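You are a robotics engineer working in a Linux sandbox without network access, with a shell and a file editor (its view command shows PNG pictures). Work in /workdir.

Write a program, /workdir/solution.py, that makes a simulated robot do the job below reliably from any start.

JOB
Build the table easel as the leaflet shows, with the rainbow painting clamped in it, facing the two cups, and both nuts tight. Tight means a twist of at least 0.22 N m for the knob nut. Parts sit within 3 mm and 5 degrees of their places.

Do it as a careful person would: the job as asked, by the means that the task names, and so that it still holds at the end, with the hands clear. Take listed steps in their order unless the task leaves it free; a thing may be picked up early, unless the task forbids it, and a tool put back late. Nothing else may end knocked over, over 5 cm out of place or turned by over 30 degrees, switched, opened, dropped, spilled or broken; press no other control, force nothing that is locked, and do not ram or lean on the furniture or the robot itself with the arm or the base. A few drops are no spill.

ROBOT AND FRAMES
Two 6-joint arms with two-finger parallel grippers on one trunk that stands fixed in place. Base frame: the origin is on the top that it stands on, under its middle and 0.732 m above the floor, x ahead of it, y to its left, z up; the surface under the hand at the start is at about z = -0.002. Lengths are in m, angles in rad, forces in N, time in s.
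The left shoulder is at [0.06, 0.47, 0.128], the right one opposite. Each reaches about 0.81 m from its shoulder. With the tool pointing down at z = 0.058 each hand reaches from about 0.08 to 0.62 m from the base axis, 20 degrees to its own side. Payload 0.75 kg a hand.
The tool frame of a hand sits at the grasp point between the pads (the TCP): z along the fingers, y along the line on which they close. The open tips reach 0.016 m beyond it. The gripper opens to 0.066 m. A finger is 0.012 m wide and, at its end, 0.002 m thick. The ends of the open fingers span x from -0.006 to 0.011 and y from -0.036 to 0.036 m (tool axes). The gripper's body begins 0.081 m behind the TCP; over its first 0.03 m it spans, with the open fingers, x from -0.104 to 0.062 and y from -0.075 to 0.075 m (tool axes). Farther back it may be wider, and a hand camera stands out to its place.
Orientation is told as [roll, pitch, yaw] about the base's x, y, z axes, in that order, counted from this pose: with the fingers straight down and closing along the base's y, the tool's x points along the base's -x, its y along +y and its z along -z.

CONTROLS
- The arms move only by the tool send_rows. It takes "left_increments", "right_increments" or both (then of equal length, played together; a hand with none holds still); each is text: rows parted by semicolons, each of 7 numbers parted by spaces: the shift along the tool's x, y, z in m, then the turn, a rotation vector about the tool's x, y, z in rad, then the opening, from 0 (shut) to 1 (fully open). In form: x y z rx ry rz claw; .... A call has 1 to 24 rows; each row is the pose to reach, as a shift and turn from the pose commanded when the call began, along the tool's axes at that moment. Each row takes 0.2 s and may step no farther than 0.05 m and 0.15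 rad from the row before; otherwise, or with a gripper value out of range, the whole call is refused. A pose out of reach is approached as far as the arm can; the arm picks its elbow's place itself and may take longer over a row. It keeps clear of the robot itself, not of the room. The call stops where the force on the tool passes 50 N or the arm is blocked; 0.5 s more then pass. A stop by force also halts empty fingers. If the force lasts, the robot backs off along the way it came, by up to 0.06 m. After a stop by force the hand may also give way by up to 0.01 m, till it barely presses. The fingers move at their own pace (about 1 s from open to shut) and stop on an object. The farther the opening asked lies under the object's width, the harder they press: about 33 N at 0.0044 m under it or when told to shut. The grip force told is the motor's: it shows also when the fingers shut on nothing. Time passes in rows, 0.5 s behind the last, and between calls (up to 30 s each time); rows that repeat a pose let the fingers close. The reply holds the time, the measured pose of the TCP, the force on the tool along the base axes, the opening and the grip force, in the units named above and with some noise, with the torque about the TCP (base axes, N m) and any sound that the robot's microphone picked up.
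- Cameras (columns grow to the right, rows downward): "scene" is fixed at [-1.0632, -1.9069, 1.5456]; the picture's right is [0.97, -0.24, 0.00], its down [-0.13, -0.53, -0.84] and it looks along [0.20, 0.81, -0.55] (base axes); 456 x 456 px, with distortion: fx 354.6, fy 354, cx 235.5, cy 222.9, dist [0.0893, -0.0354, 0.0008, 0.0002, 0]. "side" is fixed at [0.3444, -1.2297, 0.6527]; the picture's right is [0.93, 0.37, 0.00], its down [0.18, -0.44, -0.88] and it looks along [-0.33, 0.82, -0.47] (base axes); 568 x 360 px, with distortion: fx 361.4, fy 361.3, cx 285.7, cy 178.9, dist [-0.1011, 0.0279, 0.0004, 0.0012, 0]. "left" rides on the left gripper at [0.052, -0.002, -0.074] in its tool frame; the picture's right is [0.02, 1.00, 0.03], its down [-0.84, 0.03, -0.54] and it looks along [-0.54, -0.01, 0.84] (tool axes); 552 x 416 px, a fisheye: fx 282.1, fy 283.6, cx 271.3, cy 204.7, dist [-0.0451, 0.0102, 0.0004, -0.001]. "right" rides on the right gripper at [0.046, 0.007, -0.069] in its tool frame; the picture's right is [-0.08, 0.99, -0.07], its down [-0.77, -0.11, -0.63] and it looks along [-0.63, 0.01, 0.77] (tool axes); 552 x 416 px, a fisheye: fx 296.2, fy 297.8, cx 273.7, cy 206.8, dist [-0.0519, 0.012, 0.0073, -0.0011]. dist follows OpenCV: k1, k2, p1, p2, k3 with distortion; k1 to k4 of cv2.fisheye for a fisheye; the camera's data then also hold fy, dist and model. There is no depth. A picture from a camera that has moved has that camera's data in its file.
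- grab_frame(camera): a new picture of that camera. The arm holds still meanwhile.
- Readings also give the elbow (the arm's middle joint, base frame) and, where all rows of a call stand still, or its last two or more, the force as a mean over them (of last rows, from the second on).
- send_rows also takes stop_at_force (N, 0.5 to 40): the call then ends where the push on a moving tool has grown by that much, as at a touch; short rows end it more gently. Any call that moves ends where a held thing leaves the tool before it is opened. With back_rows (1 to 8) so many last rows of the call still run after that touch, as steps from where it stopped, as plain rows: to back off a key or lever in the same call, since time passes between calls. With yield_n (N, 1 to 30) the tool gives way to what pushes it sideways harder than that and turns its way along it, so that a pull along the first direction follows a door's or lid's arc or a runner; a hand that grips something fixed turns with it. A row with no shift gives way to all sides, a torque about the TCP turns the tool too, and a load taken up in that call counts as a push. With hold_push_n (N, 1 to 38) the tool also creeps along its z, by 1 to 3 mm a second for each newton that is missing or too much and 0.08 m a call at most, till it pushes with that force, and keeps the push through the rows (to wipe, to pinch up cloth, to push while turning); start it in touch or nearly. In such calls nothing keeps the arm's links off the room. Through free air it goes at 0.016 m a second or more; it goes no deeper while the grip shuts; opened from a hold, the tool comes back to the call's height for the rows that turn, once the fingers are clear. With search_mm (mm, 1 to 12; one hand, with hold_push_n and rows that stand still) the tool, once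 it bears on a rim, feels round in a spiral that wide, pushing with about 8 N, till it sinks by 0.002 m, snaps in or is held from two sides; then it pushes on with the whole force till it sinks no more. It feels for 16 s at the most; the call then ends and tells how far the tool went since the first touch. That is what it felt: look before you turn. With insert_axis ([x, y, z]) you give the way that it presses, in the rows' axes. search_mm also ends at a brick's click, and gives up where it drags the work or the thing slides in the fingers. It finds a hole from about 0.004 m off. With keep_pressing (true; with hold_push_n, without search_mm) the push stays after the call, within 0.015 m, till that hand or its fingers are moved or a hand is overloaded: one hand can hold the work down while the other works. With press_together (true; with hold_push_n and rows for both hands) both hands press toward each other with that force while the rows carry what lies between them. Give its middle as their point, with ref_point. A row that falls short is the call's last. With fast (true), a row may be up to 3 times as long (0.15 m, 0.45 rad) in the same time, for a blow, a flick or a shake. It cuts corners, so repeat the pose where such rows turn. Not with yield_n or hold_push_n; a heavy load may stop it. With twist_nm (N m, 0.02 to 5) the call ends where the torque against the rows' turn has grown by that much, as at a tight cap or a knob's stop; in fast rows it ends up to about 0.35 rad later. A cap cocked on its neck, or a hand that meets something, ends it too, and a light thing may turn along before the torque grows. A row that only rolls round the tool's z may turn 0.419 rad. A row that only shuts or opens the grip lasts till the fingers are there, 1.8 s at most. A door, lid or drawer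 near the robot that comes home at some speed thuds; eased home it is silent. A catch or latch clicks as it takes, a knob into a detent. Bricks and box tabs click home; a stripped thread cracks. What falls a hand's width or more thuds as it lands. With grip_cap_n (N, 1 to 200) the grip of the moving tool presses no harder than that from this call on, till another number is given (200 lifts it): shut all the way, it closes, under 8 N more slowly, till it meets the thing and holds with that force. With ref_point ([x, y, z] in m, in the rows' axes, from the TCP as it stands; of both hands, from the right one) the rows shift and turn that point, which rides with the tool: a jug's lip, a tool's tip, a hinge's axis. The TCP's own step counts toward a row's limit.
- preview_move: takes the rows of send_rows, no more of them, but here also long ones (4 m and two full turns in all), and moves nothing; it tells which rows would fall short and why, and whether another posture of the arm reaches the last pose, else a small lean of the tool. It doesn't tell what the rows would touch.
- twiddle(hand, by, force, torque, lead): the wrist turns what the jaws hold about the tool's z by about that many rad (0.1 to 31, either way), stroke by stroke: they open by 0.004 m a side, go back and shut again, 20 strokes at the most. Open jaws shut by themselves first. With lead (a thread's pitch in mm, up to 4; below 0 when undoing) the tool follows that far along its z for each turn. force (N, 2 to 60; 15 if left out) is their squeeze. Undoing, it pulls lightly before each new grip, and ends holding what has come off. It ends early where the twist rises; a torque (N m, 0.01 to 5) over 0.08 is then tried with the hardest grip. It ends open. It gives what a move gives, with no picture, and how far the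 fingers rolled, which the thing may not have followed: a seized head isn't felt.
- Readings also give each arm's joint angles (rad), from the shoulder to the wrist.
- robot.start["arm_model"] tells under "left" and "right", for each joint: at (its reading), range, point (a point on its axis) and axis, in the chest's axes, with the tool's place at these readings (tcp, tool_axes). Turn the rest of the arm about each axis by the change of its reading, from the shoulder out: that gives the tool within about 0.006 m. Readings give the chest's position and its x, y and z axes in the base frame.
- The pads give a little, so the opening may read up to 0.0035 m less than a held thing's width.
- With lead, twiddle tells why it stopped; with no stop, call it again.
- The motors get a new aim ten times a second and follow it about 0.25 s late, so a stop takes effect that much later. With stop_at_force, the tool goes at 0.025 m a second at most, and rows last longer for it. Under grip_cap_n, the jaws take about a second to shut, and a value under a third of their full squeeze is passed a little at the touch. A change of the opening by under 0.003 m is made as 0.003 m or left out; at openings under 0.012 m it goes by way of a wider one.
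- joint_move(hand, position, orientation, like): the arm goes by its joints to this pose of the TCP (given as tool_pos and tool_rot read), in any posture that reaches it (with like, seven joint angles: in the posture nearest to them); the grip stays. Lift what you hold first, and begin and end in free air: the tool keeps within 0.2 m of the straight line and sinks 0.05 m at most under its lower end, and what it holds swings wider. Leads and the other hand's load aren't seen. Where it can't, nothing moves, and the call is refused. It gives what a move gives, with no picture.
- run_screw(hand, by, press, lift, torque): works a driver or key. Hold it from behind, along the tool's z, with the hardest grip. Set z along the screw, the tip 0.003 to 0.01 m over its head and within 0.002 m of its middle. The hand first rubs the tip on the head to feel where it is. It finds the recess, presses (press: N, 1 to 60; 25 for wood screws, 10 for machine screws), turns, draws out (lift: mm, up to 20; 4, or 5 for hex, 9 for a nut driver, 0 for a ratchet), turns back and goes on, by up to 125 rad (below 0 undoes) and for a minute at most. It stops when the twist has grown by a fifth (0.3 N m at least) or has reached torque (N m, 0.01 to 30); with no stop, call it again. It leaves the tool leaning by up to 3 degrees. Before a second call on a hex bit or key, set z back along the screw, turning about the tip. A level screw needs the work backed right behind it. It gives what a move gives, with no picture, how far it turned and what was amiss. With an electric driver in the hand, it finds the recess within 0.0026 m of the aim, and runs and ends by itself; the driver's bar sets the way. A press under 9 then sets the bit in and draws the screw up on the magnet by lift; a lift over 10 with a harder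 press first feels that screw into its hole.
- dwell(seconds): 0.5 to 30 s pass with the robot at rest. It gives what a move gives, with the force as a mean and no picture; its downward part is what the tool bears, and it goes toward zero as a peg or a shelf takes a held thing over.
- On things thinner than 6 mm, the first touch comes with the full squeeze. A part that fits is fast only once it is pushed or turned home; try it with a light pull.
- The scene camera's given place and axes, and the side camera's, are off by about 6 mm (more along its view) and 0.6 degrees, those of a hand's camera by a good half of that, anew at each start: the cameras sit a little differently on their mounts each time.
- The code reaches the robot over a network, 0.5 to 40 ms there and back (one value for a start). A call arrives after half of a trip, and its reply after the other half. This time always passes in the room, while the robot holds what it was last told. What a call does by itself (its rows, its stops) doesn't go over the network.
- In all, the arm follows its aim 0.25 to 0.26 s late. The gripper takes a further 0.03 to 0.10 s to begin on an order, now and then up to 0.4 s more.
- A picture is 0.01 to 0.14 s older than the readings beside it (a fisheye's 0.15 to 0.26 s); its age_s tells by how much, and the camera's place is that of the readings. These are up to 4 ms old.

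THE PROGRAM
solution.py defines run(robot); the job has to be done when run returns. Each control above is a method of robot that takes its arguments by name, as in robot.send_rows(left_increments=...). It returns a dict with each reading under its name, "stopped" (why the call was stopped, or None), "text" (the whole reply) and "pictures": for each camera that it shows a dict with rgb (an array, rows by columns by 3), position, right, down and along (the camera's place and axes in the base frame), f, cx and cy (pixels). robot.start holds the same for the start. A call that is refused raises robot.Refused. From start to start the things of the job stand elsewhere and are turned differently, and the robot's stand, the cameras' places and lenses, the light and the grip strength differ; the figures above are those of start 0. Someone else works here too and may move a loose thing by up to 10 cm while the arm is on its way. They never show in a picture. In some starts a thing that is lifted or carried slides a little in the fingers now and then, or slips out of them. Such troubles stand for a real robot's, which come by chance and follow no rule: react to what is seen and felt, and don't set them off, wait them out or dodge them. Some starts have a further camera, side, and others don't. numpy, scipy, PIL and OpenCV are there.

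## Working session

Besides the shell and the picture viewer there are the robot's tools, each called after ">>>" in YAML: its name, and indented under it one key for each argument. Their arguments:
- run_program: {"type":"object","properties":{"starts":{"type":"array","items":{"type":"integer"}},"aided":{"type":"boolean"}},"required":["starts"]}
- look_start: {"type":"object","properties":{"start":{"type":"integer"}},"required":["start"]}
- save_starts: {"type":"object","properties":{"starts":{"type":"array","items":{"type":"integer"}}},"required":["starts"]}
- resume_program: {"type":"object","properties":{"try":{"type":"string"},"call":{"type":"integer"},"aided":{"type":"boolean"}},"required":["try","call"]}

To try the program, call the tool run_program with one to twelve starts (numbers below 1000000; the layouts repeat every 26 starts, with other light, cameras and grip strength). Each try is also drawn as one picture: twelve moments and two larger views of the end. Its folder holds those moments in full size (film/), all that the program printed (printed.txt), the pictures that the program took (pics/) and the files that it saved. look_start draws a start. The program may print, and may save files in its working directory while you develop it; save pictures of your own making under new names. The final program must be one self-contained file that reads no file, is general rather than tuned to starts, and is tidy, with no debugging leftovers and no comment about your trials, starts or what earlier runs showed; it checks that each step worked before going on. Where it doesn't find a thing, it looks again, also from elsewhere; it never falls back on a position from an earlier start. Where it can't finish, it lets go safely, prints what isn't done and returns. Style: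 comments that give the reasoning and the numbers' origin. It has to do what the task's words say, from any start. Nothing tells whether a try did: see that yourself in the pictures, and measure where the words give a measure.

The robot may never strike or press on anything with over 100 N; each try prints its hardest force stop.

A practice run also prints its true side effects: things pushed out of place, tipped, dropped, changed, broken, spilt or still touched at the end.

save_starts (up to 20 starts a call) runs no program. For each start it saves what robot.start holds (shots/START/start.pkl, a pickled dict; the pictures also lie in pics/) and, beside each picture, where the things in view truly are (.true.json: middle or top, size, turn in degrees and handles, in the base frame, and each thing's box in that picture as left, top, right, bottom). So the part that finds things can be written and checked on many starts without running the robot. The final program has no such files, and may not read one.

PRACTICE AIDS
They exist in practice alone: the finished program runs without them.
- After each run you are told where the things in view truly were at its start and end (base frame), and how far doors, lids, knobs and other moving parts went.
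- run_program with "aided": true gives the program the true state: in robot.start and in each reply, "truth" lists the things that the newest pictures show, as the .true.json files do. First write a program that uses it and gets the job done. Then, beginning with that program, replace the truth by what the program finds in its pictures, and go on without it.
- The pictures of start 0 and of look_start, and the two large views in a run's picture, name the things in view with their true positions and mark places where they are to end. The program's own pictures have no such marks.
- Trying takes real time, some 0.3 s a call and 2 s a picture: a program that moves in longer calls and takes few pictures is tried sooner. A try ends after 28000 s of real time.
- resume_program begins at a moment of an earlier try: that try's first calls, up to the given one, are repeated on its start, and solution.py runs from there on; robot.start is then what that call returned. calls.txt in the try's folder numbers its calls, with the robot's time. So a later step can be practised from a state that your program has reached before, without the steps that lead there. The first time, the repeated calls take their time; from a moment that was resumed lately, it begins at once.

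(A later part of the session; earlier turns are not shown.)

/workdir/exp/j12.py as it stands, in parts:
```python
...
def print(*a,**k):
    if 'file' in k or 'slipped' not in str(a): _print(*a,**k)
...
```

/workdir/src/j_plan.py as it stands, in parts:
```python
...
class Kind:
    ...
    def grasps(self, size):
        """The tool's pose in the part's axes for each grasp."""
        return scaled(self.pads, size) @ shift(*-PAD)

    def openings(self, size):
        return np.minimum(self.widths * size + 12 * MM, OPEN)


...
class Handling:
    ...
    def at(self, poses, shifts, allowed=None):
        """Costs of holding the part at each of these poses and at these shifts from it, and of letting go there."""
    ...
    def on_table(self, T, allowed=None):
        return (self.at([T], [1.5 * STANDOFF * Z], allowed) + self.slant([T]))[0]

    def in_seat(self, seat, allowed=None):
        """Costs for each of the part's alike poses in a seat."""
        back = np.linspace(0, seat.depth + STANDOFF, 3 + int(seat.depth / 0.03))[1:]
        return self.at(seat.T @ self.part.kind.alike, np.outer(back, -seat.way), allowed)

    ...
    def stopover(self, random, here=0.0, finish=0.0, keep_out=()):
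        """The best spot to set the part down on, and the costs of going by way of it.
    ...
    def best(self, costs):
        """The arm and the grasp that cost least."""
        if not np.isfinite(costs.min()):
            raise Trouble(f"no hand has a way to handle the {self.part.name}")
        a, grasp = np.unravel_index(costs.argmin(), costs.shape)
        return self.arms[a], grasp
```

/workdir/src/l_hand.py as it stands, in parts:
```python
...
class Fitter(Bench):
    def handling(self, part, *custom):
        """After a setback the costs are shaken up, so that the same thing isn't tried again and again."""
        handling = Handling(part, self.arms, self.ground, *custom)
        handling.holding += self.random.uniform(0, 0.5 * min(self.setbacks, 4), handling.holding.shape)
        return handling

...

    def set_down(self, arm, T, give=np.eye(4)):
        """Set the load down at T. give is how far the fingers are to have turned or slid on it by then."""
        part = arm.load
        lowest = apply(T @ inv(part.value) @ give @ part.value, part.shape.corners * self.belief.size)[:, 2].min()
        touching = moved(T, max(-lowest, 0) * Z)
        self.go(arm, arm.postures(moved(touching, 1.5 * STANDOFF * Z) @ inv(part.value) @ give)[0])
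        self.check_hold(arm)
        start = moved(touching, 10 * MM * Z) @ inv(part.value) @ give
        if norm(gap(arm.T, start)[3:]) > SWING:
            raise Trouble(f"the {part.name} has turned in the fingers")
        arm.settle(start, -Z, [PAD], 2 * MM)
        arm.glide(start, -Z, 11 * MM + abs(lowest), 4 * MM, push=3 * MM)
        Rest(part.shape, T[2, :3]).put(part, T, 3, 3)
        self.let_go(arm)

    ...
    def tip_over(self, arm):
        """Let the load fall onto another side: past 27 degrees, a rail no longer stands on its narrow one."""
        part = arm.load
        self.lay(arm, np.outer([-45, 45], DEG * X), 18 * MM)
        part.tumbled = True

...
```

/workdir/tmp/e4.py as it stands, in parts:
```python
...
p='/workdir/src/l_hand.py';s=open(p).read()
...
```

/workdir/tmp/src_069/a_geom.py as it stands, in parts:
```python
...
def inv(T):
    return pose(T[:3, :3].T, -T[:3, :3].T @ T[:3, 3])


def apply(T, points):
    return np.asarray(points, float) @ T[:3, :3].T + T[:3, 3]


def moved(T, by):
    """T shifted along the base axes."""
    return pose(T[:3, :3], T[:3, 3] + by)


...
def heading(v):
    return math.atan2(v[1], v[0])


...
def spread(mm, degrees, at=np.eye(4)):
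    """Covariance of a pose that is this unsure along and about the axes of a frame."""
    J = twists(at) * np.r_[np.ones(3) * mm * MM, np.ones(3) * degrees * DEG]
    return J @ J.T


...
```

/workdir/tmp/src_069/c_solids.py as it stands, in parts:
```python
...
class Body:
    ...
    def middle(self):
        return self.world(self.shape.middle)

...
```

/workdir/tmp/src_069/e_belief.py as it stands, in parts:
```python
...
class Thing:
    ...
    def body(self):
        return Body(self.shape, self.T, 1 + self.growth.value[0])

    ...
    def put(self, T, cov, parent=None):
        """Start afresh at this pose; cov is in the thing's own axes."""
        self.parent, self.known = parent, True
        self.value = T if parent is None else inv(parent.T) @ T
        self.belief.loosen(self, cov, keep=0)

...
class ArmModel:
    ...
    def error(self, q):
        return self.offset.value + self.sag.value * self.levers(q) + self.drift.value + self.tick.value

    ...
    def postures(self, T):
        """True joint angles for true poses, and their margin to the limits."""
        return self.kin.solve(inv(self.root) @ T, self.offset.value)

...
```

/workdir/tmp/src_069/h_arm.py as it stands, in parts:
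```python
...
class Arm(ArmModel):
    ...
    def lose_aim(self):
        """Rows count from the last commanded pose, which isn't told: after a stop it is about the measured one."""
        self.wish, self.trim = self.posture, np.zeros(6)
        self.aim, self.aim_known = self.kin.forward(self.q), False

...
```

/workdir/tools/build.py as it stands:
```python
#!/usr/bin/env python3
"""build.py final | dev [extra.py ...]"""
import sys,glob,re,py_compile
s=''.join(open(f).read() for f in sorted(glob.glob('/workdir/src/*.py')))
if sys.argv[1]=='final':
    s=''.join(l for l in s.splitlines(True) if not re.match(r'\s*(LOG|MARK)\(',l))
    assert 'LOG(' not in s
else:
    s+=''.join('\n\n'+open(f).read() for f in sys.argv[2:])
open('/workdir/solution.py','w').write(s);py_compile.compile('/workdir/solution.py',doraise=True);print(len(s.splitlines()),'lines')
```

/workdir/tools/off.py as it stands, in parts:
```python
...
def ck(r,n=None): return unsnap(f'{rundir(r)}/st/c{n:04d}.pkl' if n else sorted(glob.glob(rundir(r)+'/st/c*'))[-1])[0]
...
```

```bash
cd /workdir && cat src/h_arm.py; cat tools/off.py; ls runs/ | tail -20
```

```text
# ----------------------------------------------------------------------------
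# Driving an arm
# ----------------------------------------------------------------------------

class Trouble(Exception):
    """A step didn't go as meant."""


OPEN = 66 * MM
# How far each joint comes to rest short of its command, in rad: by friction, and by weight
# (a steady part, and a part per m of lever). Fitted to readings against commands.
FRICTION = np.array([5.5, 9, 8.3, 3, 2.5, 7]) / 1000
DROOP = np.array([[0, -10.5, 16, 0, -2, 0], [0, 63, -13, 117, 102, 0]]) / 1000
STIFFNESS = np.array([55, 260, 230, 80, 40, 10])      # N m a rad, by the same fit


class Arm(ArmModel):
    """All poses and postures given to an Arm are true ones; it works out what to tell the motors."""

    def __init__(self, robot, belief, ground, side):
        super().__init__(belief, robot.start, side)
        self.robot, self.ground, self.other, self.load, self.opening = robot, ground, None, None, OPEN
        self.lead = np.zeros(6)      # how far each joint's command is ahead of it, to overcome its friction
        self.release = None       # while the fingers are at a part: the opening that frees them
        self.lose_aim()

    def order(self, q):
        return q - self.error(q) - DROOP[0] - DROOP[1] * self.levers(q) + self.lead + self.trim

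    @property
    def sent(self):
        """Where the tool would be if nothing held it back."""
        return self.root @ self.kin.forward(self.wish)

    def lose_aim(self):
        """Rows count from the last commanded pose, which isn't told: after a stop it is about the measured one."""
        self.wish, self.trim = self.posture, np.zeros(6)
        self.aim, self.aim_known = self.kin.forward(self.q), False

    def regain_aim(self):
        if not self.aim_known:
            self.lose_aim()
            self.aim = self.kin.forward(self.order(self.wish))
            self.call("joint_move", hand=self.side, position=self.aim[:3, 3].tolist(), orientation=to_rpy(self.aim),
                      like=self.kin.to_reading(self.order(self.wish)))
            self.aim_known = True

    def call(self, control, **arguments):
        try:
            reply = getattr(self.robot, control)(**arguments)
        except self.robot.Refused as refusal:
            raise Trouble(f"{control} was refused: {refusal}") from None
        stopped = reply["stopped"] or "out of reach" * ("out of reach" in reply["text"])
        for arm in (self, self.other):
            arm.q = arm.kin.from_reading(reply[arm.side + "_joint angles"])
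            arm.width = reply[arm.side + "_width"]
            if stopped and (arm is self or arm.side + "_increments" in arguments):
                arm.lose_aim()
        if self.load and self.width < 2 * MM:
            part, self.load = self.load, None
            part.fall()
            raise Trouble(f"the {part.name} slipped out of the {self.side} hand")
        if stopped and not ("twist_nm" in arguments and ("torque grew" in stopped or "left the tool" in stopped)):
            raise Trouble(f"the {self.side} arm was stopped: {stopped}")
        return reply

    def head_for(self, q, force=0 * Z):
        """The pose to command next, for the arm to get to q and for its tips to press with that force."""
        self.lead, self.wish = np.clip(self.lead + 3 * (q - self.wish), -FRICTION, FRICTION), q
        torques = np.r_[force, np.cross(apply(self.kin.forward(q), TIP), force)] @ self.kin.joint_twists(q)
        return self.kin.forward(self.order(q) + torques / STIFFNESS)

    def pressing(self, path, forces):
        """Rows along a path of tool poses, with a force for each. They have to be sent next."""
        aims = [self.head_for(q, force) for q, force in zip(self.postures(np.array(path))[0], forces)]
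        rows, self.aim = self.rows(aims, self.opening), aims[-1]
        return rows

    def play(self, postures, **options):
        """One row for each posture, or more where a step would be too long for a row."""
        aims = [self.aim]
        for q in postures:
            last, aim = aims[-1], self.head_for(q)
            n = 1 + int(max(norm(gap(last, aim)[:3]) / 0.049, norm(gap(last, aim)[3:]) / 0.148))
            aims += [between(last, aim, (i + 1) / n) for i in range(n)]
        for some in np.array_split(aims[1:], math.ceil(len(aims[1:]) / 21)):
            rows, self.aim = self.rows(some, self.opening), some[-1]
            self.call("send_rows", **rows, **options)

    def rows(self, aims, opening):
        rows, turned = [], np.zeros(3)
        for T in inv(self.aim) @ aims:
            # Past a half turn, the rotation vector has to go on growing instead of flipping.
            turned = min(rotvec(T), rotvec(T) - 2 * math.pi * unit(rotvec(T)), key=lambda vector: norm(vector - turned))
            rows.append(" ".join(f"{value:.6f}" for value in (*T[:3, 3], *turned, opening / OPEN)))
        return {self.side + "_increments": "; ".join(rows)}

    def allowed(self, q, opening):
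        """Will the robot let the hand come here, with 4 mm to spare toward its own foot?"""
        T = self.kin.forward(q - self.error(q))
        if not -0.085 < self.kin.elbow_room(T) < 0:
            return self.kin.elbow_room(T) >= 0
        way = list(self.kin.forward(np.linspace(self.q, q, 9)[1:-1]))
        way += [T, moved(T, 4 * MM * unit(self.kin.shoulder * [1, 1, 0] - T[:3, 3]))]
        short_rows = self.robot.preview_move(**self.rows(way, opening))["text"]
        return f" {len(way)} (row" not in short_rows

    def follow(self, postures, pace=1.0):
        """Through these postures, easing in and out; a pace of 1 is 0.2 m or 0.65 rad a second."""
        ends = [self.wish, *postures]
        path = np.vstack([np.linspace(a, b, 2 + int(norm(b - a) / 0.01)) for a, b in zip(ends, ends[1:])])
        T = self.kin.forward(path)
        turns = Rotation.from_matrix(T[1:, :3, :3] @ T[:-1, :3, :3].transpose(0, 2, 1)).magnitude()
        shifts = np.linalg.norm(np.diff(T[:, :3, 3], axis=0), axis=1)
        rows = np.r_[0, np.cumsum(np.maximum(shifts / 0.04, turns / 0.13))]
        count = np.arange(int(rows[-1] / pace) + 3)
        share = np.cumsum(np.minimum(np.minimum(count, count[::-1]) + 1, 3))
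        picked = np.array([np.interp(share / share[-1] * rows[-1], rows, joint) for joint in path.T]).T
        # The last row is repeated so that the arm is at rest for a picture, which is 0.26 s old.
        self.play([*picked, picked[-1]])

    def line(self, start, end):
        steps = np.linspace(0, 1, 2 + int(norm(gap(start, end)[:3]) / 0.01 + norm(gap(start, end)[3:]) / 0.1))
        return self.postures(np.array([between(start, end, t) for t in steps]))

    def straight(self, T, pace=0.3):
        postures, margin = self.line(self.sent, T)
        if margin.min() < -0.03 or abs(np.diff(postures, axis=0)).max() > 1:
            raise Trouble(f"the {self.side} arm can't reach that far")
        self.follow(postures, pace)

    def grip(self, opening, **options):
        self.opening = min(opening, OPEN)
        self.play([self.wish] * 2, **options)

    def shut(self, force=200):
        self.grip(0, grip_cap_n=force)

    def roll(self, angle, **options):
        """Turn the last joint alone; such rows may be 0.419 rad long."""
        aims = [self.aim @ turn(a * Z) for a in np.linspace(0, angle, 2 + int(abs(angle) / 0.4))[1:]]
        rows, self.aim, self.wish = self.rows(aims, self.opening), aims[-1], self.wish + angle * np.eye(6)[5]
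        return self.call("send_rows", **rows, **options)

    def touches_load(self):
        pads = [[point + side * self.width / 2 * Y for point in (PAD, TIP)] for side in (-1, 1)]
        return self.load.body.distance(apply(self.T, np.array(pads))).min(1).max() < 6 * MM

    def miss(self, T, points, way):
        """How far points of the tool are from where T would put them: across a direction, and along it."""
        off = apply(T, points) - apply(self.T, points)
        return np.linalg.norm(off - np.outer(off @ way, way), axis=1).max(), abs(off @ way).max()

    def run_up(self, T, way, points):
        """Turns of the joints that take these points of the tool 10 mm back from T, each well beyond its friction.

        A joint that hardly needs to move for that goes the way in which it doesn't bump the hand into anything.
        """
        q, least = self.postures(T)[0], 0.012 + 2 * FRICTION
        backs = self.postures(np.array([moved(T, -mm * MM * way) for mm in (15, 20, 26, 34)]))[0] - q
        signs = np.array(list(itertools.product((1, -1), repeat=6)))[:, None]
        backs = np.where(abs(backs) < least, signs * np.copysign(least, backs), backs).reshape(-1, 6)
        backs = np.clip(backs, self.kin.low + 0.02 - self.order(q), self.kin.high - 0.02 - self.order(q))
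        tools = self.root @ self.kin.forward(q + backs)
        behind = [min((apply(T, points) - apply(tool, points)) @ way) for tool in tools]
        room = Space(self, self.ground).clearance(q + backs, reaching_in=True)
        k = np.argmax(np.minimum(behind, 10 * MM) + np.minimum(room, 1 * MM))
        LOG("  run_up", k, np.round(np.array([behind[0], room[0], behind[k], room[k]]) * 1e3, 1), level=2 - (k > 3))
        return backs[k]

    def settle(self, T, way, points, within):
        """Come to rest at T, arriving along a direction, with these points of the tool that near their line.

        Small corrections vanish in the joints' friction. So the same short approach is repeated, in which
        every joint moves, and its end is corrected by what the last one missed.
        """
        q, margin = self.postures(T)
        if margin < -0.03 or norm(gap(self.T, T)[:3]) > 70 * MM or norm(gap(self.T, T)[3:]) > 25 * DEG:
            raise Trouble(f"the {self.side} hand's goal has moved too far")
        back = self.run_up(T, way, points)
        for attempt in range(10):
            self.play([(self.wish + q + back) / 2] + [q + back * share for share in (1, 1, 0.55, 0.25, 0.08, 0, 0)])
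            across, along = self.miss(T, points, way)
            if across < within * (1 + 0.1 * attempt) and along < 2 * MM:
                break
            self.trim = self.trim + (q - self.posture) * max(0.5, 0.9 ** (1 + 2 * attempt))
            if gap(T, self.root @ self.kin.forward(q + self.trim))[:3] @ way > 10 * MM:
                self.trim = np.zeros(6)
                self.play([q + back] * 2)
                raise Trouble(f"something is in the {self.side} hand's way")
        LOG("settle", attempt + 1, round(across * 1e3, 1), round(along * 1e3, 1))

    def glide(self, start, way, distance, step, push=5 * MM):
        """Go on along the line from start, correcting sideways after each step. Tells how far along it got.

        The arm is a spring of about 1.5 N a mm. It is blocked where its command leads by push and the last
        5 mm of that have hardly moved it: friction alone makes it trail, but not stand.
        """
        sent, trace = gap(start, self.sent)[:3] @ way, []
        while True:
            gone = gap(start, self.T)[:3] @ way
            trace.append((sent, gone))
            stands = sent - trace[0][0] > 3.5 * MM and gone - np.interp(sent - 5 * MM, *zip(*trace)) < 1.5 * MM
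            if gone > distance - 0.6 * MM or sent - gone > (push if stands else push + 5 * MM):
                return gone
            self.trim = self.trim + 0.5 * (self.postures(moved(start, way * gone))[0] - self.posture)
            more = np.clip(distance - gone, 1.5 * MM, step if sent - gone < 3 * MM else 2 * MM)
            rows = sent + more * np.linspace(0, 1, 2 + int(more / (3 * MM)))[1:]
            self.play(self.postures(np.array([moved(start, way * row) for row in rows]))[0])
            sent += more
            LOG("  glide", round(sent * 1e3, 1), (gap(start, self.T) * 1e3).round(1), DEV['reply'][self.side + '_contact_force'], level=2)

    def picture(self):
        data = self.robot.grab_frame(camera=self.side)["pictures"][self.side]
        centres, radii = self.other.balls(self.other.posture, self.other.width)
        return Picture(data, self, (centres[0], radii)).locate()

    def above(self, inward, reach=0.25, height=0.29, tilt=0, roll=0):
        """A posture with the hand high and pointing down, turned so many degrees toward the other arm."""
        R = rot(-np.sign(self.kin.shoulder[1]) * inward * DEG * Z)
        place = self.kin.shoulder * [1, 1, 0] + R @ [reach, 0, height]
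        return self.kin.solve(pose(R @ rot(-tilt * DEG * Y) @ TOOL_DOWN @ rot(roll * DEG * Z), place))[0]
"""Offline access to dev runs: from off import *; job=ck('016_start9',151); show('016_start9',[43,44])"""
import sys,glob,os;sys.path.insert(0,'/workdir/tools')
exec(open('/workdir/tools/dev.py').read())
Job.only=lambda *a:0
class Fake:
    Refused=Exception
    def preview_move(s,**k): return {'text':''}
DEV={'robot':Fake()}
def rundir(r): return sorted(glob.glob(f'/workdir/runs/{r}*'))[-1]
def unsnap(path):
    class U(pickle.Unpickler):
        def persistent_load(s,k): return eval(k)
    return U(open(path,'rb')).load()
def ck(r,n=None): return unsnap(f'{rundir(r)}/st/c{n:04d}.pkl' if n else sorted(glob.glob(rundir(r)+'/st/c*'))[-1])[0]
def pic(r,n):
    p,job,tr=unsnap(f'{rundir(r)}/st/p{n:03d}.pkl');p.rgb=p.rgb.astype(np.float32)
    if glob.glob(rundir(r)+'/st/c*'): job.ground=ck(r).ground
    return p,job,tr
def show(r,ns,cols=2,f=1.5,raw=False,crop=None):
    ims=[]
    for n in ns:
        p,job,tr=pic(r,n)
        im=cv2.resize(p.rgb.astype(np.uint8),None,fx=f,fy=f,interpolation=cv2.INTER_CUBIC) if raw else overlay(p,job.belief,f,mask=False)
        if crop: im=im[::-1,::-1][int(crop[1]*f):int(crop[3]*f),int(crop[0]*f):int(crop[2]*f)][::-1,::-1]
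        ims.append(im)
    sheet(ims,min(cols,len(ims)),labels=list(ns))
if __name__=='__main__':
    a=sys.argv;show(a[1],eval('list(%s)'%a[2]) if 'range' in a[2] else [int(x) for x in a[2].split(',')],**eval('dict(%s)'%(a[3] if len(a)>3 else '')))
067_start60
068_start174
068_start219
068_start220
068_start222
068_start223
068_start224
068_start242
069_start301
069_start302
069_start303
069_start304
069_start305
070_start305
070_start307
070_start308
070_start309
070_start310
070_start311
070_start312
```

```bash
cd /workdir && cat src/j_plan.py | sed -n 130,349p; ls runs/070_start305/st | grep c0; ls tmp/*.py | tail -30
```

```text
        self.length, self.narrows, self.below, self.local_way = depth * MM, np.array(narrows) * MM, hosts, way
        self.aft, self.part, self.checked = aft * MM, None, False
        self.thread, self.strokes = thread * MM, 0       # the most that is left to screw down; it is 0 once tight

    @property
    def ideal(self):
        return self.base.T @ scaled(self.local, self.base.belief.size)

    @property
    def way(self):
        return self.base.T[:3, :3] @ self.local_way

    @property
    def depth(self):
        return self.length * self.base.belief.size

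    def guides(self, T):
        return apply(T, self.kind.guides * self.base.belief.size)

    @property
    def hosts(self):
        return self.below if all(seat.part for seat in self.below) else []

    @property
    def T(self):
        if not self.hosts:
            return self.ideal
        ideal = self.guides(self.ideal)
        real = np.array([apply(host.part.T @ inv(host.ideal), point) for host, point in zip(self.hosts, ideal)])
        return nudged(self.ideal, np.r_[(real - ideal).mean(0), skew(ideal, real - ideal) * Z])

    def jacobian(self):
        J, points = self.base.jacobian(), self.guides(self.ideal)
        if not self.hosts:
            return J
        moves = np.array([twists(shift(*-point))[:3] @ (host.part.jacobian() - J)
                          for host, point in zip(self.hosts, points)])
        return J + twists(shift(*points.mean(0))) @ np.vstack([moves.mean(0), np.outer(Z, skew(points, moves))])

    def before(self, distance):
        """The part's pose this far short of home."""
        seat = copy.copy(self)
        seat.local = moved(self.local, -distance / self.base.belief.size * self.local_way)
        return seat.T

    def receive(self, part):
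        part.seat, self.part, self.checked, part.tumbled = self, part, False, False

    def expect(self, distance):
        """Take the part to be this far short of home. Its ends may be 1.5 mm off, a nut anywhere on its thread."""
        play = spread(self.play + self.thread / (3 * MM) * Z, 1.5 * MM / self.kind.shape.radius / DEG)
        self.part.put(self.before(distance), play, self)

    def offset(self):
        """How far the part is short of home, how far it is off the way in, and how far it is turned."""
        off = gap(self.part.T, self.T)
        return off[:3] @ self.way, norm(np.cross(off[:3], self.way)), norm(off[3:])


def skew(points, moves):
    """How far the line from the first point to the last turns about z when they move a little."""
    span = points[-1] - points[0]
    return np.cross(Z, span) @ (moves[-1] - moves[0]) / max(span @ span, 1e-9)


def leaflet_steps(base):
    """The seats, step by step. Each height follows from the parts below it."""
    tip, peg, shoulder = SOCKET_FLOOR + np.array([STUD_TIP, PEG_HOLE, SHOULDER])
    ledge = peg + 8
    groove, clamp = ledge + 14, ledge + 14 + 102
    past_shoulders = [(tip - shoulder + 10, 0)]
    past_wall_then_lip = [(5, -2), (14, 2)]       # the groove is only 2 mm wider than the painting is thick
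    uprights = [Seat(base, "upright", (x, 0, SOCKET_FLOOR), BEAM_TOP - SOCKET_FLOOR, [(10, 0)], play=0.3)
                for x in POSTS]
    shelf = [Seat(base, "ledge", (0, 0, ledge), tip - ledge, past_shoulders, uprights)]
    steps = [uprights,
             [Seat(base, "foot rail", (0, 0, BEAM_TOP + 8), tip - BEAM_TOP, past_shoulders, uprights)],
             [Seat(base, "peg", (72 * side, 0, peg), 19, [(12, 0)], [upright], -side * X,
                   frame(-side * X, Z), (0.5, 0.5, 1.5))
              for side, upright in zip((-1, 1), uprights)],
             shelf,
             [Seat(base, "painting", (0, -20, groove + 51), 18, past_wall_then_lip, shelf * 2,
                   play=(1.5, 1, 0.5), aft=1)],
             # Loaded, the frame leans forward, 2 mm at the top. These two make up for that with their play.
             [Seat(base, "clamp bar", (0, 0, clamp), tip - clamp, past_shoulders, uprights, aft=2)],
             [Seat(base, "head rail", (0, 0, shoulder + 6), tip - shoulder, [(10, 0)], uprights, aft=2.5)],
             [Seat(base, "nut", (x, 0, shoulder + 19), tip - shoulder - 12, [(5, 0)], [upright], thread=THREAD)
              for x, upright in zip(POSTS, uprights)],
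             [Seat(base, "cup", (x, y, RECESS_FLOOR), TRAY_TOP - RECESS_FLOOR, [(5, 0)]) for x, y in RECESSES]]
    return {seats[0].kind.name: seats for seats in steps}


STANDOFF = 30 * MM      # free moves begin and end this far from a grasp or a seat
REGRASP = 3             # setting a part down to take it anew costs as much as a very poor grasp


def strain(margin):
    """The cost of working this near to a joint's limit."""
    return np.where(margin > 0.04, 0.05 / np.maximum(margin, 0.04), np.inf)


def off_the_middle(places):
    """How far in x and y these places lie beyond the stretch that is a hand's width from the table's edges."""
    return np.maximum(abs(places - [0.3, 0]) - [0.25, 0.5], 0)


def withdrawal(T):
    """The way by which open fingers leave a part: back along the tool, and up."""
    return unit(Z - T[..., :3, 2])


class Handling:
    """Which arm takes a part and how, and where it has to be set down on the way to be taken anew.

    Costs are tables by arm and grasp; infinite means that it can't be done. The grasps are those of the
    part's kind, unless other poses of the tool (in the part's axes) and an opening are given.
    """

    def __init__(self, part, arms, ground, grasps=None, opening=0.0):
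        self.part, self.arms, self.ground, self.size = part, arms, ground, part.belief.size
        self.grasps, self.openings, costs = part.kind.grasps(self.size), part.kind.openings(self.size), part.kind.costs
        if grasps is not None:
            self.grasps, self.openings, costs = grasps, np.full(len(grasps), opening), np.zeros(len(grasps))
        self.spaces = [Space(arm, ground, but=[part], other_arm=False) for arm in arms]
        body, self.holding = Body(part.shape, np.eye(4), self.size), np.tile(costs, (len(arms), 1)).astype(float)
        for (a, arm), g in itertools.product(enumerate(arms), range(len(self.grasps))):
            balls = arm.hand_balls(self.openings[g])
            if (body.distance(apply(self.grasps[g], balls[:, :3])) < balls[:, 3] + 1 * MM).any():
                self.holding[a, g] = np.inf
            # Right before the lens, it doesn't show how the part sits in the fingers.
            self.holding[a, g] += ramp(body.distance((self.grasps[g] @ arm.mount)[:3, 3]), 45 * MM, 25 * MM)

    def at(self, poses, shifts, allowed=None):
        """Costs of holding the part at each of these poses and at these shifts from it, and of letting go there."""
        allowed = np.isfinite(self.holding if allowed is None else self.holding + allowed)
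        costs = np.full((len(poses), *allowed.shape), np.inf)
        for (a, space), opening in itertools.product(enumerate(self.spaces), set(self.openings)):
            g = np.flatnonzero(allowed[a] & (self.openings == opening))
            if not len(g):
                continue
            tools = (np.array(poses)[:, None] @ self.grasps[g]).reshape(-1, 4, 4)
            rounded = tools.reshape(-1, 16).round(4) + 0.0
            _, first, same = np.unique(rounded, axis=0, return_index=True, return_inverse=True)
            tools = np.array([tools[first]] * (len(shifts) + 3))
            tools[3:, :, :3, 3] += np.array(shifts)[:, None]
            tools[1:3, :, :3, 3] += np.multiply.outer([0.4 * STANDOFF, STANDOFF], withdrawal(tools[0]))
            postures, margin = space.arm.postures(tools)
            cost = strain(margin.min(0)) + np.where(np.ptp(postures, axis=0).max(1) > 2, np.inf, 0)
            gaps = np.full(len(cost), 1.0)
            for stage in postures:
                k = np.flatnonzero(np.isfinite(cost) & (gaps > 1.2 * MM))
                if len(k):
                    gaps[k] = np.minimum(gaps[k], space.clearance(stage[k], opening, reaching_in=True))
            cost += np.where(gaps > 1.2 * MM, 1 * MM / np.maximum(gaps, MM), np.inf)
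            lack = -space.arm.kin.elbow_room(tools[:3]).T
            for k in np.flatnonzero(np.isfinite(cost) & (lack.max(1) > 0)):
                tightest = postures[lack[k].argmax(), k]
                cost[k] += lack[k].max() / (30 * MM) if space.arm.allowed(tightest, opening) else np.inf
            costs[:, a, g] = cost[same.ravel()].reshape(len(poses), -1)
        return costs

    def slant(self, poses):
        """On the table, a grasp from straight above is the surest."""
        return 1 + (np.array(poses)[:, None] @ self.grasps)[:, None, :, 2, 2]

    def on_table(self, T, allowed=None):
        return (self.at([T], [1.5 * STANDOFF * Z], allowed) + self.slant([T]))[0]

    def in_seat(self, seat, allowed=None):
        """Costs for each of the part's alike poses in a seat."""
        back = np.linspace(0, seat.depth + STANDOFF, 3 + int(seat.depth / 0.03))[1:]
        return self.at(seat.T @ self.part.kind.alike, np.outer(back, -seat.way), allowed)

    def spots(self, random, keep_out=()):
        """Poses in which the part could be set down, and the costs of holding it there going by reach alone."""
        chart, part = self.ground.chart, self.part
        room = self.ground.gaps(self.ground.room, [*part.belief.bodies(but=[part]), *keep_out])
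        free = chart.grid[(room > 20 * MM) & ~off_the_middle(chart.grid).any(2)]
        # It is put on an odd side only where it may have to be turned over, and then at a cost.
        rests = part.kind.rests[:1] + part.kind.odd * bool(part.parent or part.rests != part.kind.rests)
        rests = [Rest(part.shape, rest.R[2]) for rest in rests]
        poses = np.array([rests[i % len(rests)].at(xy, random.uniform(0, 2 * math.pi), self.size)
                          for i, xy in enumerate(random.choice(free, 3000))])
        outline = part.shape.sparse * self.size @ poses[:, :3, :3].transpose(0, 2, 1) + poses[:, None, :3, 3]
        room = chart.read(room, outline).min(1)
        k = np.flatnonzero(room > 12 * MM)[:500]
        costs = np.full((len(k), *self.holding.shape), np.inf)
        for a, arm in enumerate(self.arms):
            tools, balls = poses[k, None] @ self.grasps, arm.hand_balls(self.openings.max())
            ok = np.isfinite(self.holding[a]) & (tools[..., 2, 2] < 0.1)
            ok[ok] = (tools[ok][:, 2, :3] @ balls[:, :3].T + tools[ok][:, 2, 3:] - balls[:, 3]).min(1) > 0.5 * MM
            costs[:, a][ok] = strain(np.minimum(*[arm.postures(shift(z=up) @ tools[ok])[1] for up in (0, 0.06)]) - 0.04)
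        far = np.linalg.norm(poses[k, :2, 3] - part.T[:2, 3], axis=1)
        return poses[k], costs + self.slant(poses[k]) + (15 * MM / room[k] + far + (k % len(rests) > 0))[:, None, None]

    def stopover(self, random, here=0.0, finish=0.0, keep_out=()):
        """The best spot to set the part down on, and the costs of going by way of it.

        here and finish are the costs of taking it up now and of its last move; it may need three spots in all.
        Whether the hand has room is slow to work out, so that is done only for the spot that seems best so far.
        """
        (poses, spots), tried = self.spots(random, keep_out), []
        while len(tried) < 80:
            to_go = finish
            for _ in range(3):
                onward = spots + REGRASP + (spots + self.holding + to_go).min((1, 2), keepdims=True)
                to_go = np.minimum(finish, onward.min(0))
            k = (here + onward).min((1, 2)).argmin()
            if k in tried:
                return poses[k], here + onward[k]
            tried.append(k)
            spots[k] = np.maximum(spots[k], self.on_table(poses[k], spots[k]))
        return None, self.holding + np.inf

    def best(self, costs):
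        """The arm and the grasp that cost least."""
        if not np.isfinite(costs.min()):
            raise Trouble(f"no hand has a way to handle the {self.part.name}")
        a, grasp = np.unravel_index(costs.argmin(), costs.shape)
        return self.arms[a], grasp
c0000.pkl
c0064.pkl
c0186.pkl
c0248.pkl
c0299.pkl
tmp/l1.py
tmp/l2.py
tmp/p1.py
tmp/p2.py
tmp/p3.py
tmp/p4.py
tmp/p5.py
tmp/p6.py
tmp/p7.py
tmp/p8.py
tmp/q1.py
tmp/q2.py
tmp/q3.py
tmp/q4.py
tmp/q5.py
tmp/q6.py
tmp/q7.py
tmp/r1.py
tmp/r2.py
tmp/r3.py
tmp/r4.py
tmp/resume.py
tmp/s1.py
tmp/s2.py
tmp/t.py
tmp/t1.py
tmp/t2.py
tmp/v1.py
tmp/v2.py
tmp/v3.py
```

```bash
cd /workdir && sed -n 1,130p src/j_plan.py; grep -n "class Rest" -A45 src/g_find.py
```

```text
# ----------------------------------------------------------------------------
# The kinds of parts: how they lie, where they are held, and where they go
# ----------------------------------------------------------------------------

def ring(count, axis=Z):
    return [turn(axis * 2 * math.pi * i / count) for i in range(count)]


class Kind:
    """rests: how such a part usually lies, on the bare table or on something.
    odd: its other axes that may be up after a fall.
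    alike: turns that leave it the same. guides: its points that have to meet their counterparts, in mm.
    pinches: point, closing axis, width, the side that the fingers come from (or any), and a cost.
    From that side the tips end 7 mm past the point, however the hand leans.
    """

    def __init__(self, name, shape, rests, odd, alike, guides, pinches):
        self.name, self.shape, self.alike, self.guides = name, shape, np.array(alike), np.array(guides) * MM
        self.rests = [Rest(shape, *rest) for rest in rests]
        self.odd = [Rest(shape, up, 0, (1, 2), sum(self.alike[:, :3, :3] @ up @ up > 0.99) % 12) for up in odd]
        low = {tuple(rest.R[2].round() + 0): rest for rest in self.odd + self.rests[::-1] if rest.lift < 35 * MM}
        # The same again, fallen onto something.
        self.propped = [Rest(shape, rest.R[2], 14, (8, 12), rest.turns) for rest in low.values()]
        grasps, up = {}, self.rests[0].R[2]
        # Only turns about the upright axis give further grasps; the others would just tip the fingers.
        level = [same for same in alike if abs(up @ same[:3, :3] @ up) > 0.99]
        for (point, closing, width, side, cost), same, sign in itertools.product(pinches, level, (1, -1)):
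            square = pose(frame(np.roll(closing, 1), np.cross(sign * closing, np.roll(closing, 1))))
            for tool in ring(24, closing) @ square:
                across, _, ahead = -side @ tool[:3, :3]
                if ahead > -0.01:
                    T = same @ moved(tool, (point + side * (7 * ahead + 6 * abs(across) - 7)) * MM)
                    grasps[(T.round(5) + 0.0).tobytes()] = T, width * MM, cost
        self.pads, self.widths, self.costs = [np.array(column) for column in zip(*grasps.values())]

    def grasps(self, size):
        """The tool's pose in the part's axes for each grasp."""
        return scaled(self.pads, size) @ shift(*-PAD)

    def openings(self, size):
        return np.minimum(self.widths * size + 12 * MM, OPEN)


def scaled(T, size):
    T = np.array(T)
    T[..., :3, 3] *= size
    return T


FLAT, SAME, ANY = (0.3, 0.3), ring(1), np.zeros(3)
ENDS_AND_FACES = [a @ b for a in ring(2) for b in ring(2, X)]
MIDDLE, HOLES = [(0, 0, 0)], [(x, 0, 0) for x in POSTS]
KINDS = {kind.name: kind for kind in (
    Kind("base", BASE, [(Z,)], [], SAME, MIDDLE,
         [((x, y, z), X, 22, Z, cost) for x in (-89.25, 89.25) for y, z, cost in ((54, 13, 0), (-75, 23, 1))]),
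    Kind("clamp bar", CLAMP_BAR, [(unit((0, -10, 49)), 0, (1, 2)), (Z, -1, (3, 5))], [-Z, Y, -Y, X, -X], SAME, HOLES,
         [((x, -13, 10.2), Y, 54, Z, abs(x) / 100) for x in (0, -22, 22, -42, 42, -72, 72)]
         + [((x, -13, 2.5), Y, 54, -Z, 1) for x in (-72, 72)]
         + [((x, y, 6), Z, 12, np.sign(y) * Y, 1) for x in (-42, 42) for y in (7, -33)]),
    Kind("ledge", LEDGE, [(Z,)], [-Z, unit((0, -11, -29)), Y, -Y, X, -X], SAME, HOLES,
         [((x, 1.5, 24), Y, 25, Z, abs(x) / 40) for x in (0, -30, 30, -56, 56, -66, 66, -76, 76)]
         + [((x, -13, 6), Y, 54, -Z, 2) for x in (-72, 72)]
         + [((x, y, width / 2), Z, width, np.sign(y) * Y, 2)
            for x in (0, -76, 76) for y, width in ((7, 32), (-35, 21))]),
    Kind("painting", PAINTING, [(Z, 3, (4, 1)), (Y, 2, (3, 4), 2), (unit(3 * Y + Z), 1, (3, 5)), (-Y, 2, (3, 4))],
         [-Z, X, -X], SAME, [(x, 0, -51) for x in POSTS],
         [((x, 0, z), Y, 16, ANY, abs(x) / 100)
          for x in (0, -26, 26, -52, 52) for z in (-40, 0, 40) if z or abs(x) > 50]),
    Kind("upright", UPRIGHT, [(X, 14, (4, 3)), (X, 2, (4, 3))], [Y], ring(2), MIDDLE,
         [(2 * side + z * Z, closing, width, side, (z - 115) ** 2 / 2000)
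          for z in (60, 100, 115, 135, 160, 190) for closing, width, side in ((Y, 14, ANY), (X, 20, Y))]),
    Kind("foot rail", FOOT_RAIL, [(Z, 0, FLAT, 2)], [Y], ENDS_AND_FACES, HOLES,
         [((x, 0, 1.5), Y, 32, Z, x / 60) for x in (0, 30, 56, 66, 76)] + [((0, 4, 0), Z, 16, Y, 0)]),
    Kind("head rail", HEAD_RAIL, [(Z, 0, FLAT, 2)], [Y], ENDS_AND_FACES, HOLES,
         [((x, 0, 3.3), Y, 26, Z, x / 100) for x in (0, 20, 38)] + [((0, 3, 0), Z, 12, Y, 0)]),
    Kind("nut", NUT, [(Z, 0, FLAT, 0)], [-Z, X], ring(12), [(0, 0, -7)],
         [((0, 0, 3), Y, 30, Z, 0), ((0, 0, -2.5), Y, 30, -Z, 1)]),
    Kind("cup", CUP, [(Z, 0, FLAT, 0)], [-Z, X], ring(12), MIDDLE,
         [((0, 0, 22), Y, 36, ANY, 0), ((0, 0, 14), Y, 36, -Z, 1)]),
    # The tips have to pass a peg's axis, but stay above the rails of its cradle, 5 mm below that.
    # Where the hand has to lean across the cradle, it takes the peg by its ends.
    Kind("peg", PEG, [(X, 8, (1.5, 1)), (X, 0, (1, 1))], [Z], ring(24), [(0, 0, 19)],
         [((4.2, 0, -13), Y, 16, X, 0), ((1.8, 0, -2.5), Z, 43, X, 1)]),
)}

# Turned over about these heights (mm), these parts have nearly the same outline.
MIRROR_HEIGHTS = {"painting": 0, "clamp bar": 6, "cup": 15, "upright": SHOULDER / 2}


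class Part(Thing):
    tries = 0      # attempts to take it, or to get rid of it, since it was last lifted

    def __init__(self, belief, kind):
        super().__init__(belief, kind.name, kind.shape)
        self.kind, self.seat, self.missed, self.tumbled = kind, None, False, False

    @property
    def rests(self):
        """The ways in which it may lie, going by what is known."""
        ups = self.kind.alike[:, :3, :3] @ self.T[2, :3]
        return [rest for rest in self.kind.odd if self.known and max(ups @ rest.R[2]) > 0.95] or self.kind.rests

    @property
    def needs_both_hands(self):
        return self.name == "painting" and abs(self.T[2, 1]) > 0.7

    def turn_over(self):
        """Take it to be the other way up, in the same place."""
        self.relabel(shift(z=2 * MIRROR_HEIGHTS[self.name] * MM * self.belief.size) @ turn(math.pi * Y))

    def fall(self):
        """Till it has been seen again, a part that was lost counts as lying right below."""
        self.put(Rest(self.shape, self.T[2, :3]).at(self.body.middle[:2], 0, self.belief.size), spread(20, 20))
        self.tumbled = True


class Seat:
    """A part's place on the base, in mm, and the play that it has there. It goes in along way for depth mm.

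    narrows are the stages that it has to pass before it may be let go: how far in each one ends, and how far
    toward the easel's back to aim in it; aft is that aim for the rest of the way.
    hosts are the seats of the parts that its guides meet (without any, that is the base). The uprights stand
    loosely and lean, and each seat goes along with its hosts.
    """

    def __init__(self, base, name, place, depth, narrows, hosts=(), way=-Z, R=None, play=0.6, aft=0, thread=0):
        self.base, self.kind, self.local, self.play = base, KINDS[name], pose(R, np.array(place) * MM), play
        self.length, self.narrows, self.below, self.local_way = depth * MM, np.array(narrows) * MM, hosts, way
7:class Rest:
8-    """A way for a shape to lie: which of its axes is up, and the mm between it and the table.
9-
10-    rough says how unsure that is (mm of height, degrees of tilt); turns is how often its outline
11-    repeats in a full turn (0: it is round).
12-    """
13-
14-    def __init__(self, shape, up=Z, lift=0, rough=(0.3, 0.3), turns=1):
15-        self.shape, self.rough, self.turns = shape, rough, turns
16-        self.R = frame(up, X if abs(up[0]) < 0.9 else Z).T
17-        self.lift = lift * MM - ((shape.corners - shape.middle) @ self.R[2]).min()
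18-        # Its edges as seen from straight above: place, inward direction and material.
19-        tops = shape.faces @ self.R[2] > 0.05
20-        k = np.flatnonzero(tops.sum(1) == 1)
21-        inward = -unit(shape.faces[k, tops[k].argmin(1)] @ self.R.T * [1, 1, 0])
22-        to = shape.points[k] + 0.6 * MM * inward @ self.R - 99 * self.R[2]
23-        depth, stuff, _, _ = shape.cast(99 * self.R[2], unit(to))
24-        shown = abs(depth - np.linalg.norm(to, axis=1)) < 4 * MM
25-        points, inward = (shape.points[k][shown] - shape.middle) @ self.R.T, inward[shown]
26-        J = np.c_[inward[:, :2], np.cross(points, inward)[:, 2] / shape.radius]
27-        share = np.sqrt(np.einsum("ni,ij,nj->n", J, np.linalg.inv(J.T @ J + np.eye(3)), J))
28-        k = np.searchsorted(np.cumsum(share) / share.sum(), (np.arange(48) + 0.5) / 48)
29-        self.points, self.stuff, self.ways = points[k], stuff[shown][k], np.arctan2(inward[k, 1], inward[k, 0])
30-
31-    def at(self, xy, yaw, size):
32-        R = rot(yaw * Z) @ self.R
33-        return pose(R, np.r_[xy, self.lift * size] - R @ self.shape.middle * size)
34-
35-    def put(self, thing, T, mm, degrees):
36-        doubt = (mm, mm, self.rough[0]), (self.rough[1], self.rough[1], degrees if self.turns else 0.1)
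37-        thing.put(T, spread(*doubt, thing.level(T)))
38-
39-
40-class Chart:
41-    """Pictures laid over a grid on the table. What lies at the chosen height adds up; the rest smears out."""
42-
43-    def __init__(self, pictures, low, high, cell=2.5 * MM):
44-        self.pictures, self.cell, self.layers = pictures, cell, {}
45-        self.grid = np.moveaxis(np.mgrid[low[0]:high[0]:cell, low[1]:high[1]:cell], 0, -1).astype(np.float32)
46-
47-    def views(self, height, slant=2.1):
48-        """For each picture: its pixel for each cell, the cells it shows from near enough, and their distance."""
49-        points = np.dstack([self.grid, np.full(self.grid.shape[:2], height)])
50-        for picture in self.pictures:
51-            pixels = picture.locate().project(points)
52-            far = np.linalg.norm(points - picture.eye, axis=2)
```

```bash
cd /workdir && cat > tmp/w1.py <<'EOF'
from off import *
import time
for run in ('070_start305','070_start309'):
  for name in ('foot rail','head rail'):
    job=ck(run,186) if run.endswith('305') else ck(run)
    for a in job.arms: a.load=None; a.release=None
    part=[p for p in job.parts if p.name==name][0]
    if part.seat: continue
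    seat=job.steps[name][0]
    R=part.kind.odd[0]
    R.put(part,R.at(part.body.middle[:2],heading(part.T[:3,0]),job.belief.size),1,1)
    t=time.time()
    h=job.handling(part)
    here=h.on_table(part.T)+h.holding
    fin=h.in_seat(seat).min(0)
    spot,bt=h.stopover(job.random,here,fin)
    print(run,name,part.T[:3,3].round(3),'direct',(here+fin).min(),'table',bt.min(),'here',here.min(),'fin',fin.min(),part.rests!=part.kind.rests,time.time()-t)
    arm,g=h.best(here)
    hold=part.kind.grasps(job.belief.size)[g]
    T=moved(part.T@hold,0.045*Z)
    q=arm.postures(T)[0]
    arm.q=q-arm.error(q); arm.lose_aim()
    part.put(moved(part.T,0.045*Z),spread(1,1),arm); arm.load=part; arm.release=part.kind.openings(job.belief.size)[g]
    job.park=lambda a:None
    def sd(arm,T,give):
        lowest = apply(T @ inv(part.value) @ give @ part.value, part.shape.corners * job.belief.size)[:, 2].min()
        P=T @ inv(part.value) @ give @ part.value
        print('  set_down',T[:3,3].round(3),'up',T[2,:3].round(2),'held up',P[2,:3].round(2),'lowest',round(lowest*1e3,1),'tool z',(T@inv(part.value)@give)[:3,2].round(2))
    job.set_down=sd
    try: job.tip_over(arm)
    except Trouble as e: print('  trouble',e)
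EOF
timeout 550 tools/py tmp/w1.py
```

```text
070_start305 foot rail [ 0.1  -0.28  0.02] direct inf table inf here 1.021972330256364 fin 0.43035918831232195 True 1.0037386417388916
  set_down [ 0.07 -0.23  0.01] up [ 0.  0. -1.] held up [-0.35  0.61 -0.71] lowest -29.9 tool z [ 0.69  0.14 -0.71]
070_start305 head rail [ 0.46 -0.4   0.01] direct 0.45941785816475456 table 6.150327613952697 here 0.21680687478923227 fin 0.1091511795401662 True 0.6436619758605957
  set_down [ 0.43 -0.47  0.01] up [ 0.  0. -1.] held up [ 0.18  0.68 -0.71] lowest -13.0 tool z [-0.24  0.67 -0.71]
070_start309 head rail [ 0.3  -0.49  0.01] direct 1.2575162174198093 table 7.207669819780649 here 0.5779692961843432 fin 0.14898393528692955 True 0.7158100605010986
  set_down [ 0.3  -0.47  0.01] up [0. 0. 1.] held up [0.   0.71 0.71] lowest 3.3 tool z [-0.34  0.62 -0.71]
```

```bash
cd /workdir && python3 tools/build.py final && cp solution.py tmp/final_071.py && rm -rf tmp/src_071 && cp -r src tmp/src_071 && grep -n "LOG\|MARK\|DEV\[" solution.py | head; awk 'length>120' solution.py | wc -l; du -sh /workdir
```

```text
2862 lines
0
4.6G	/workdir
```

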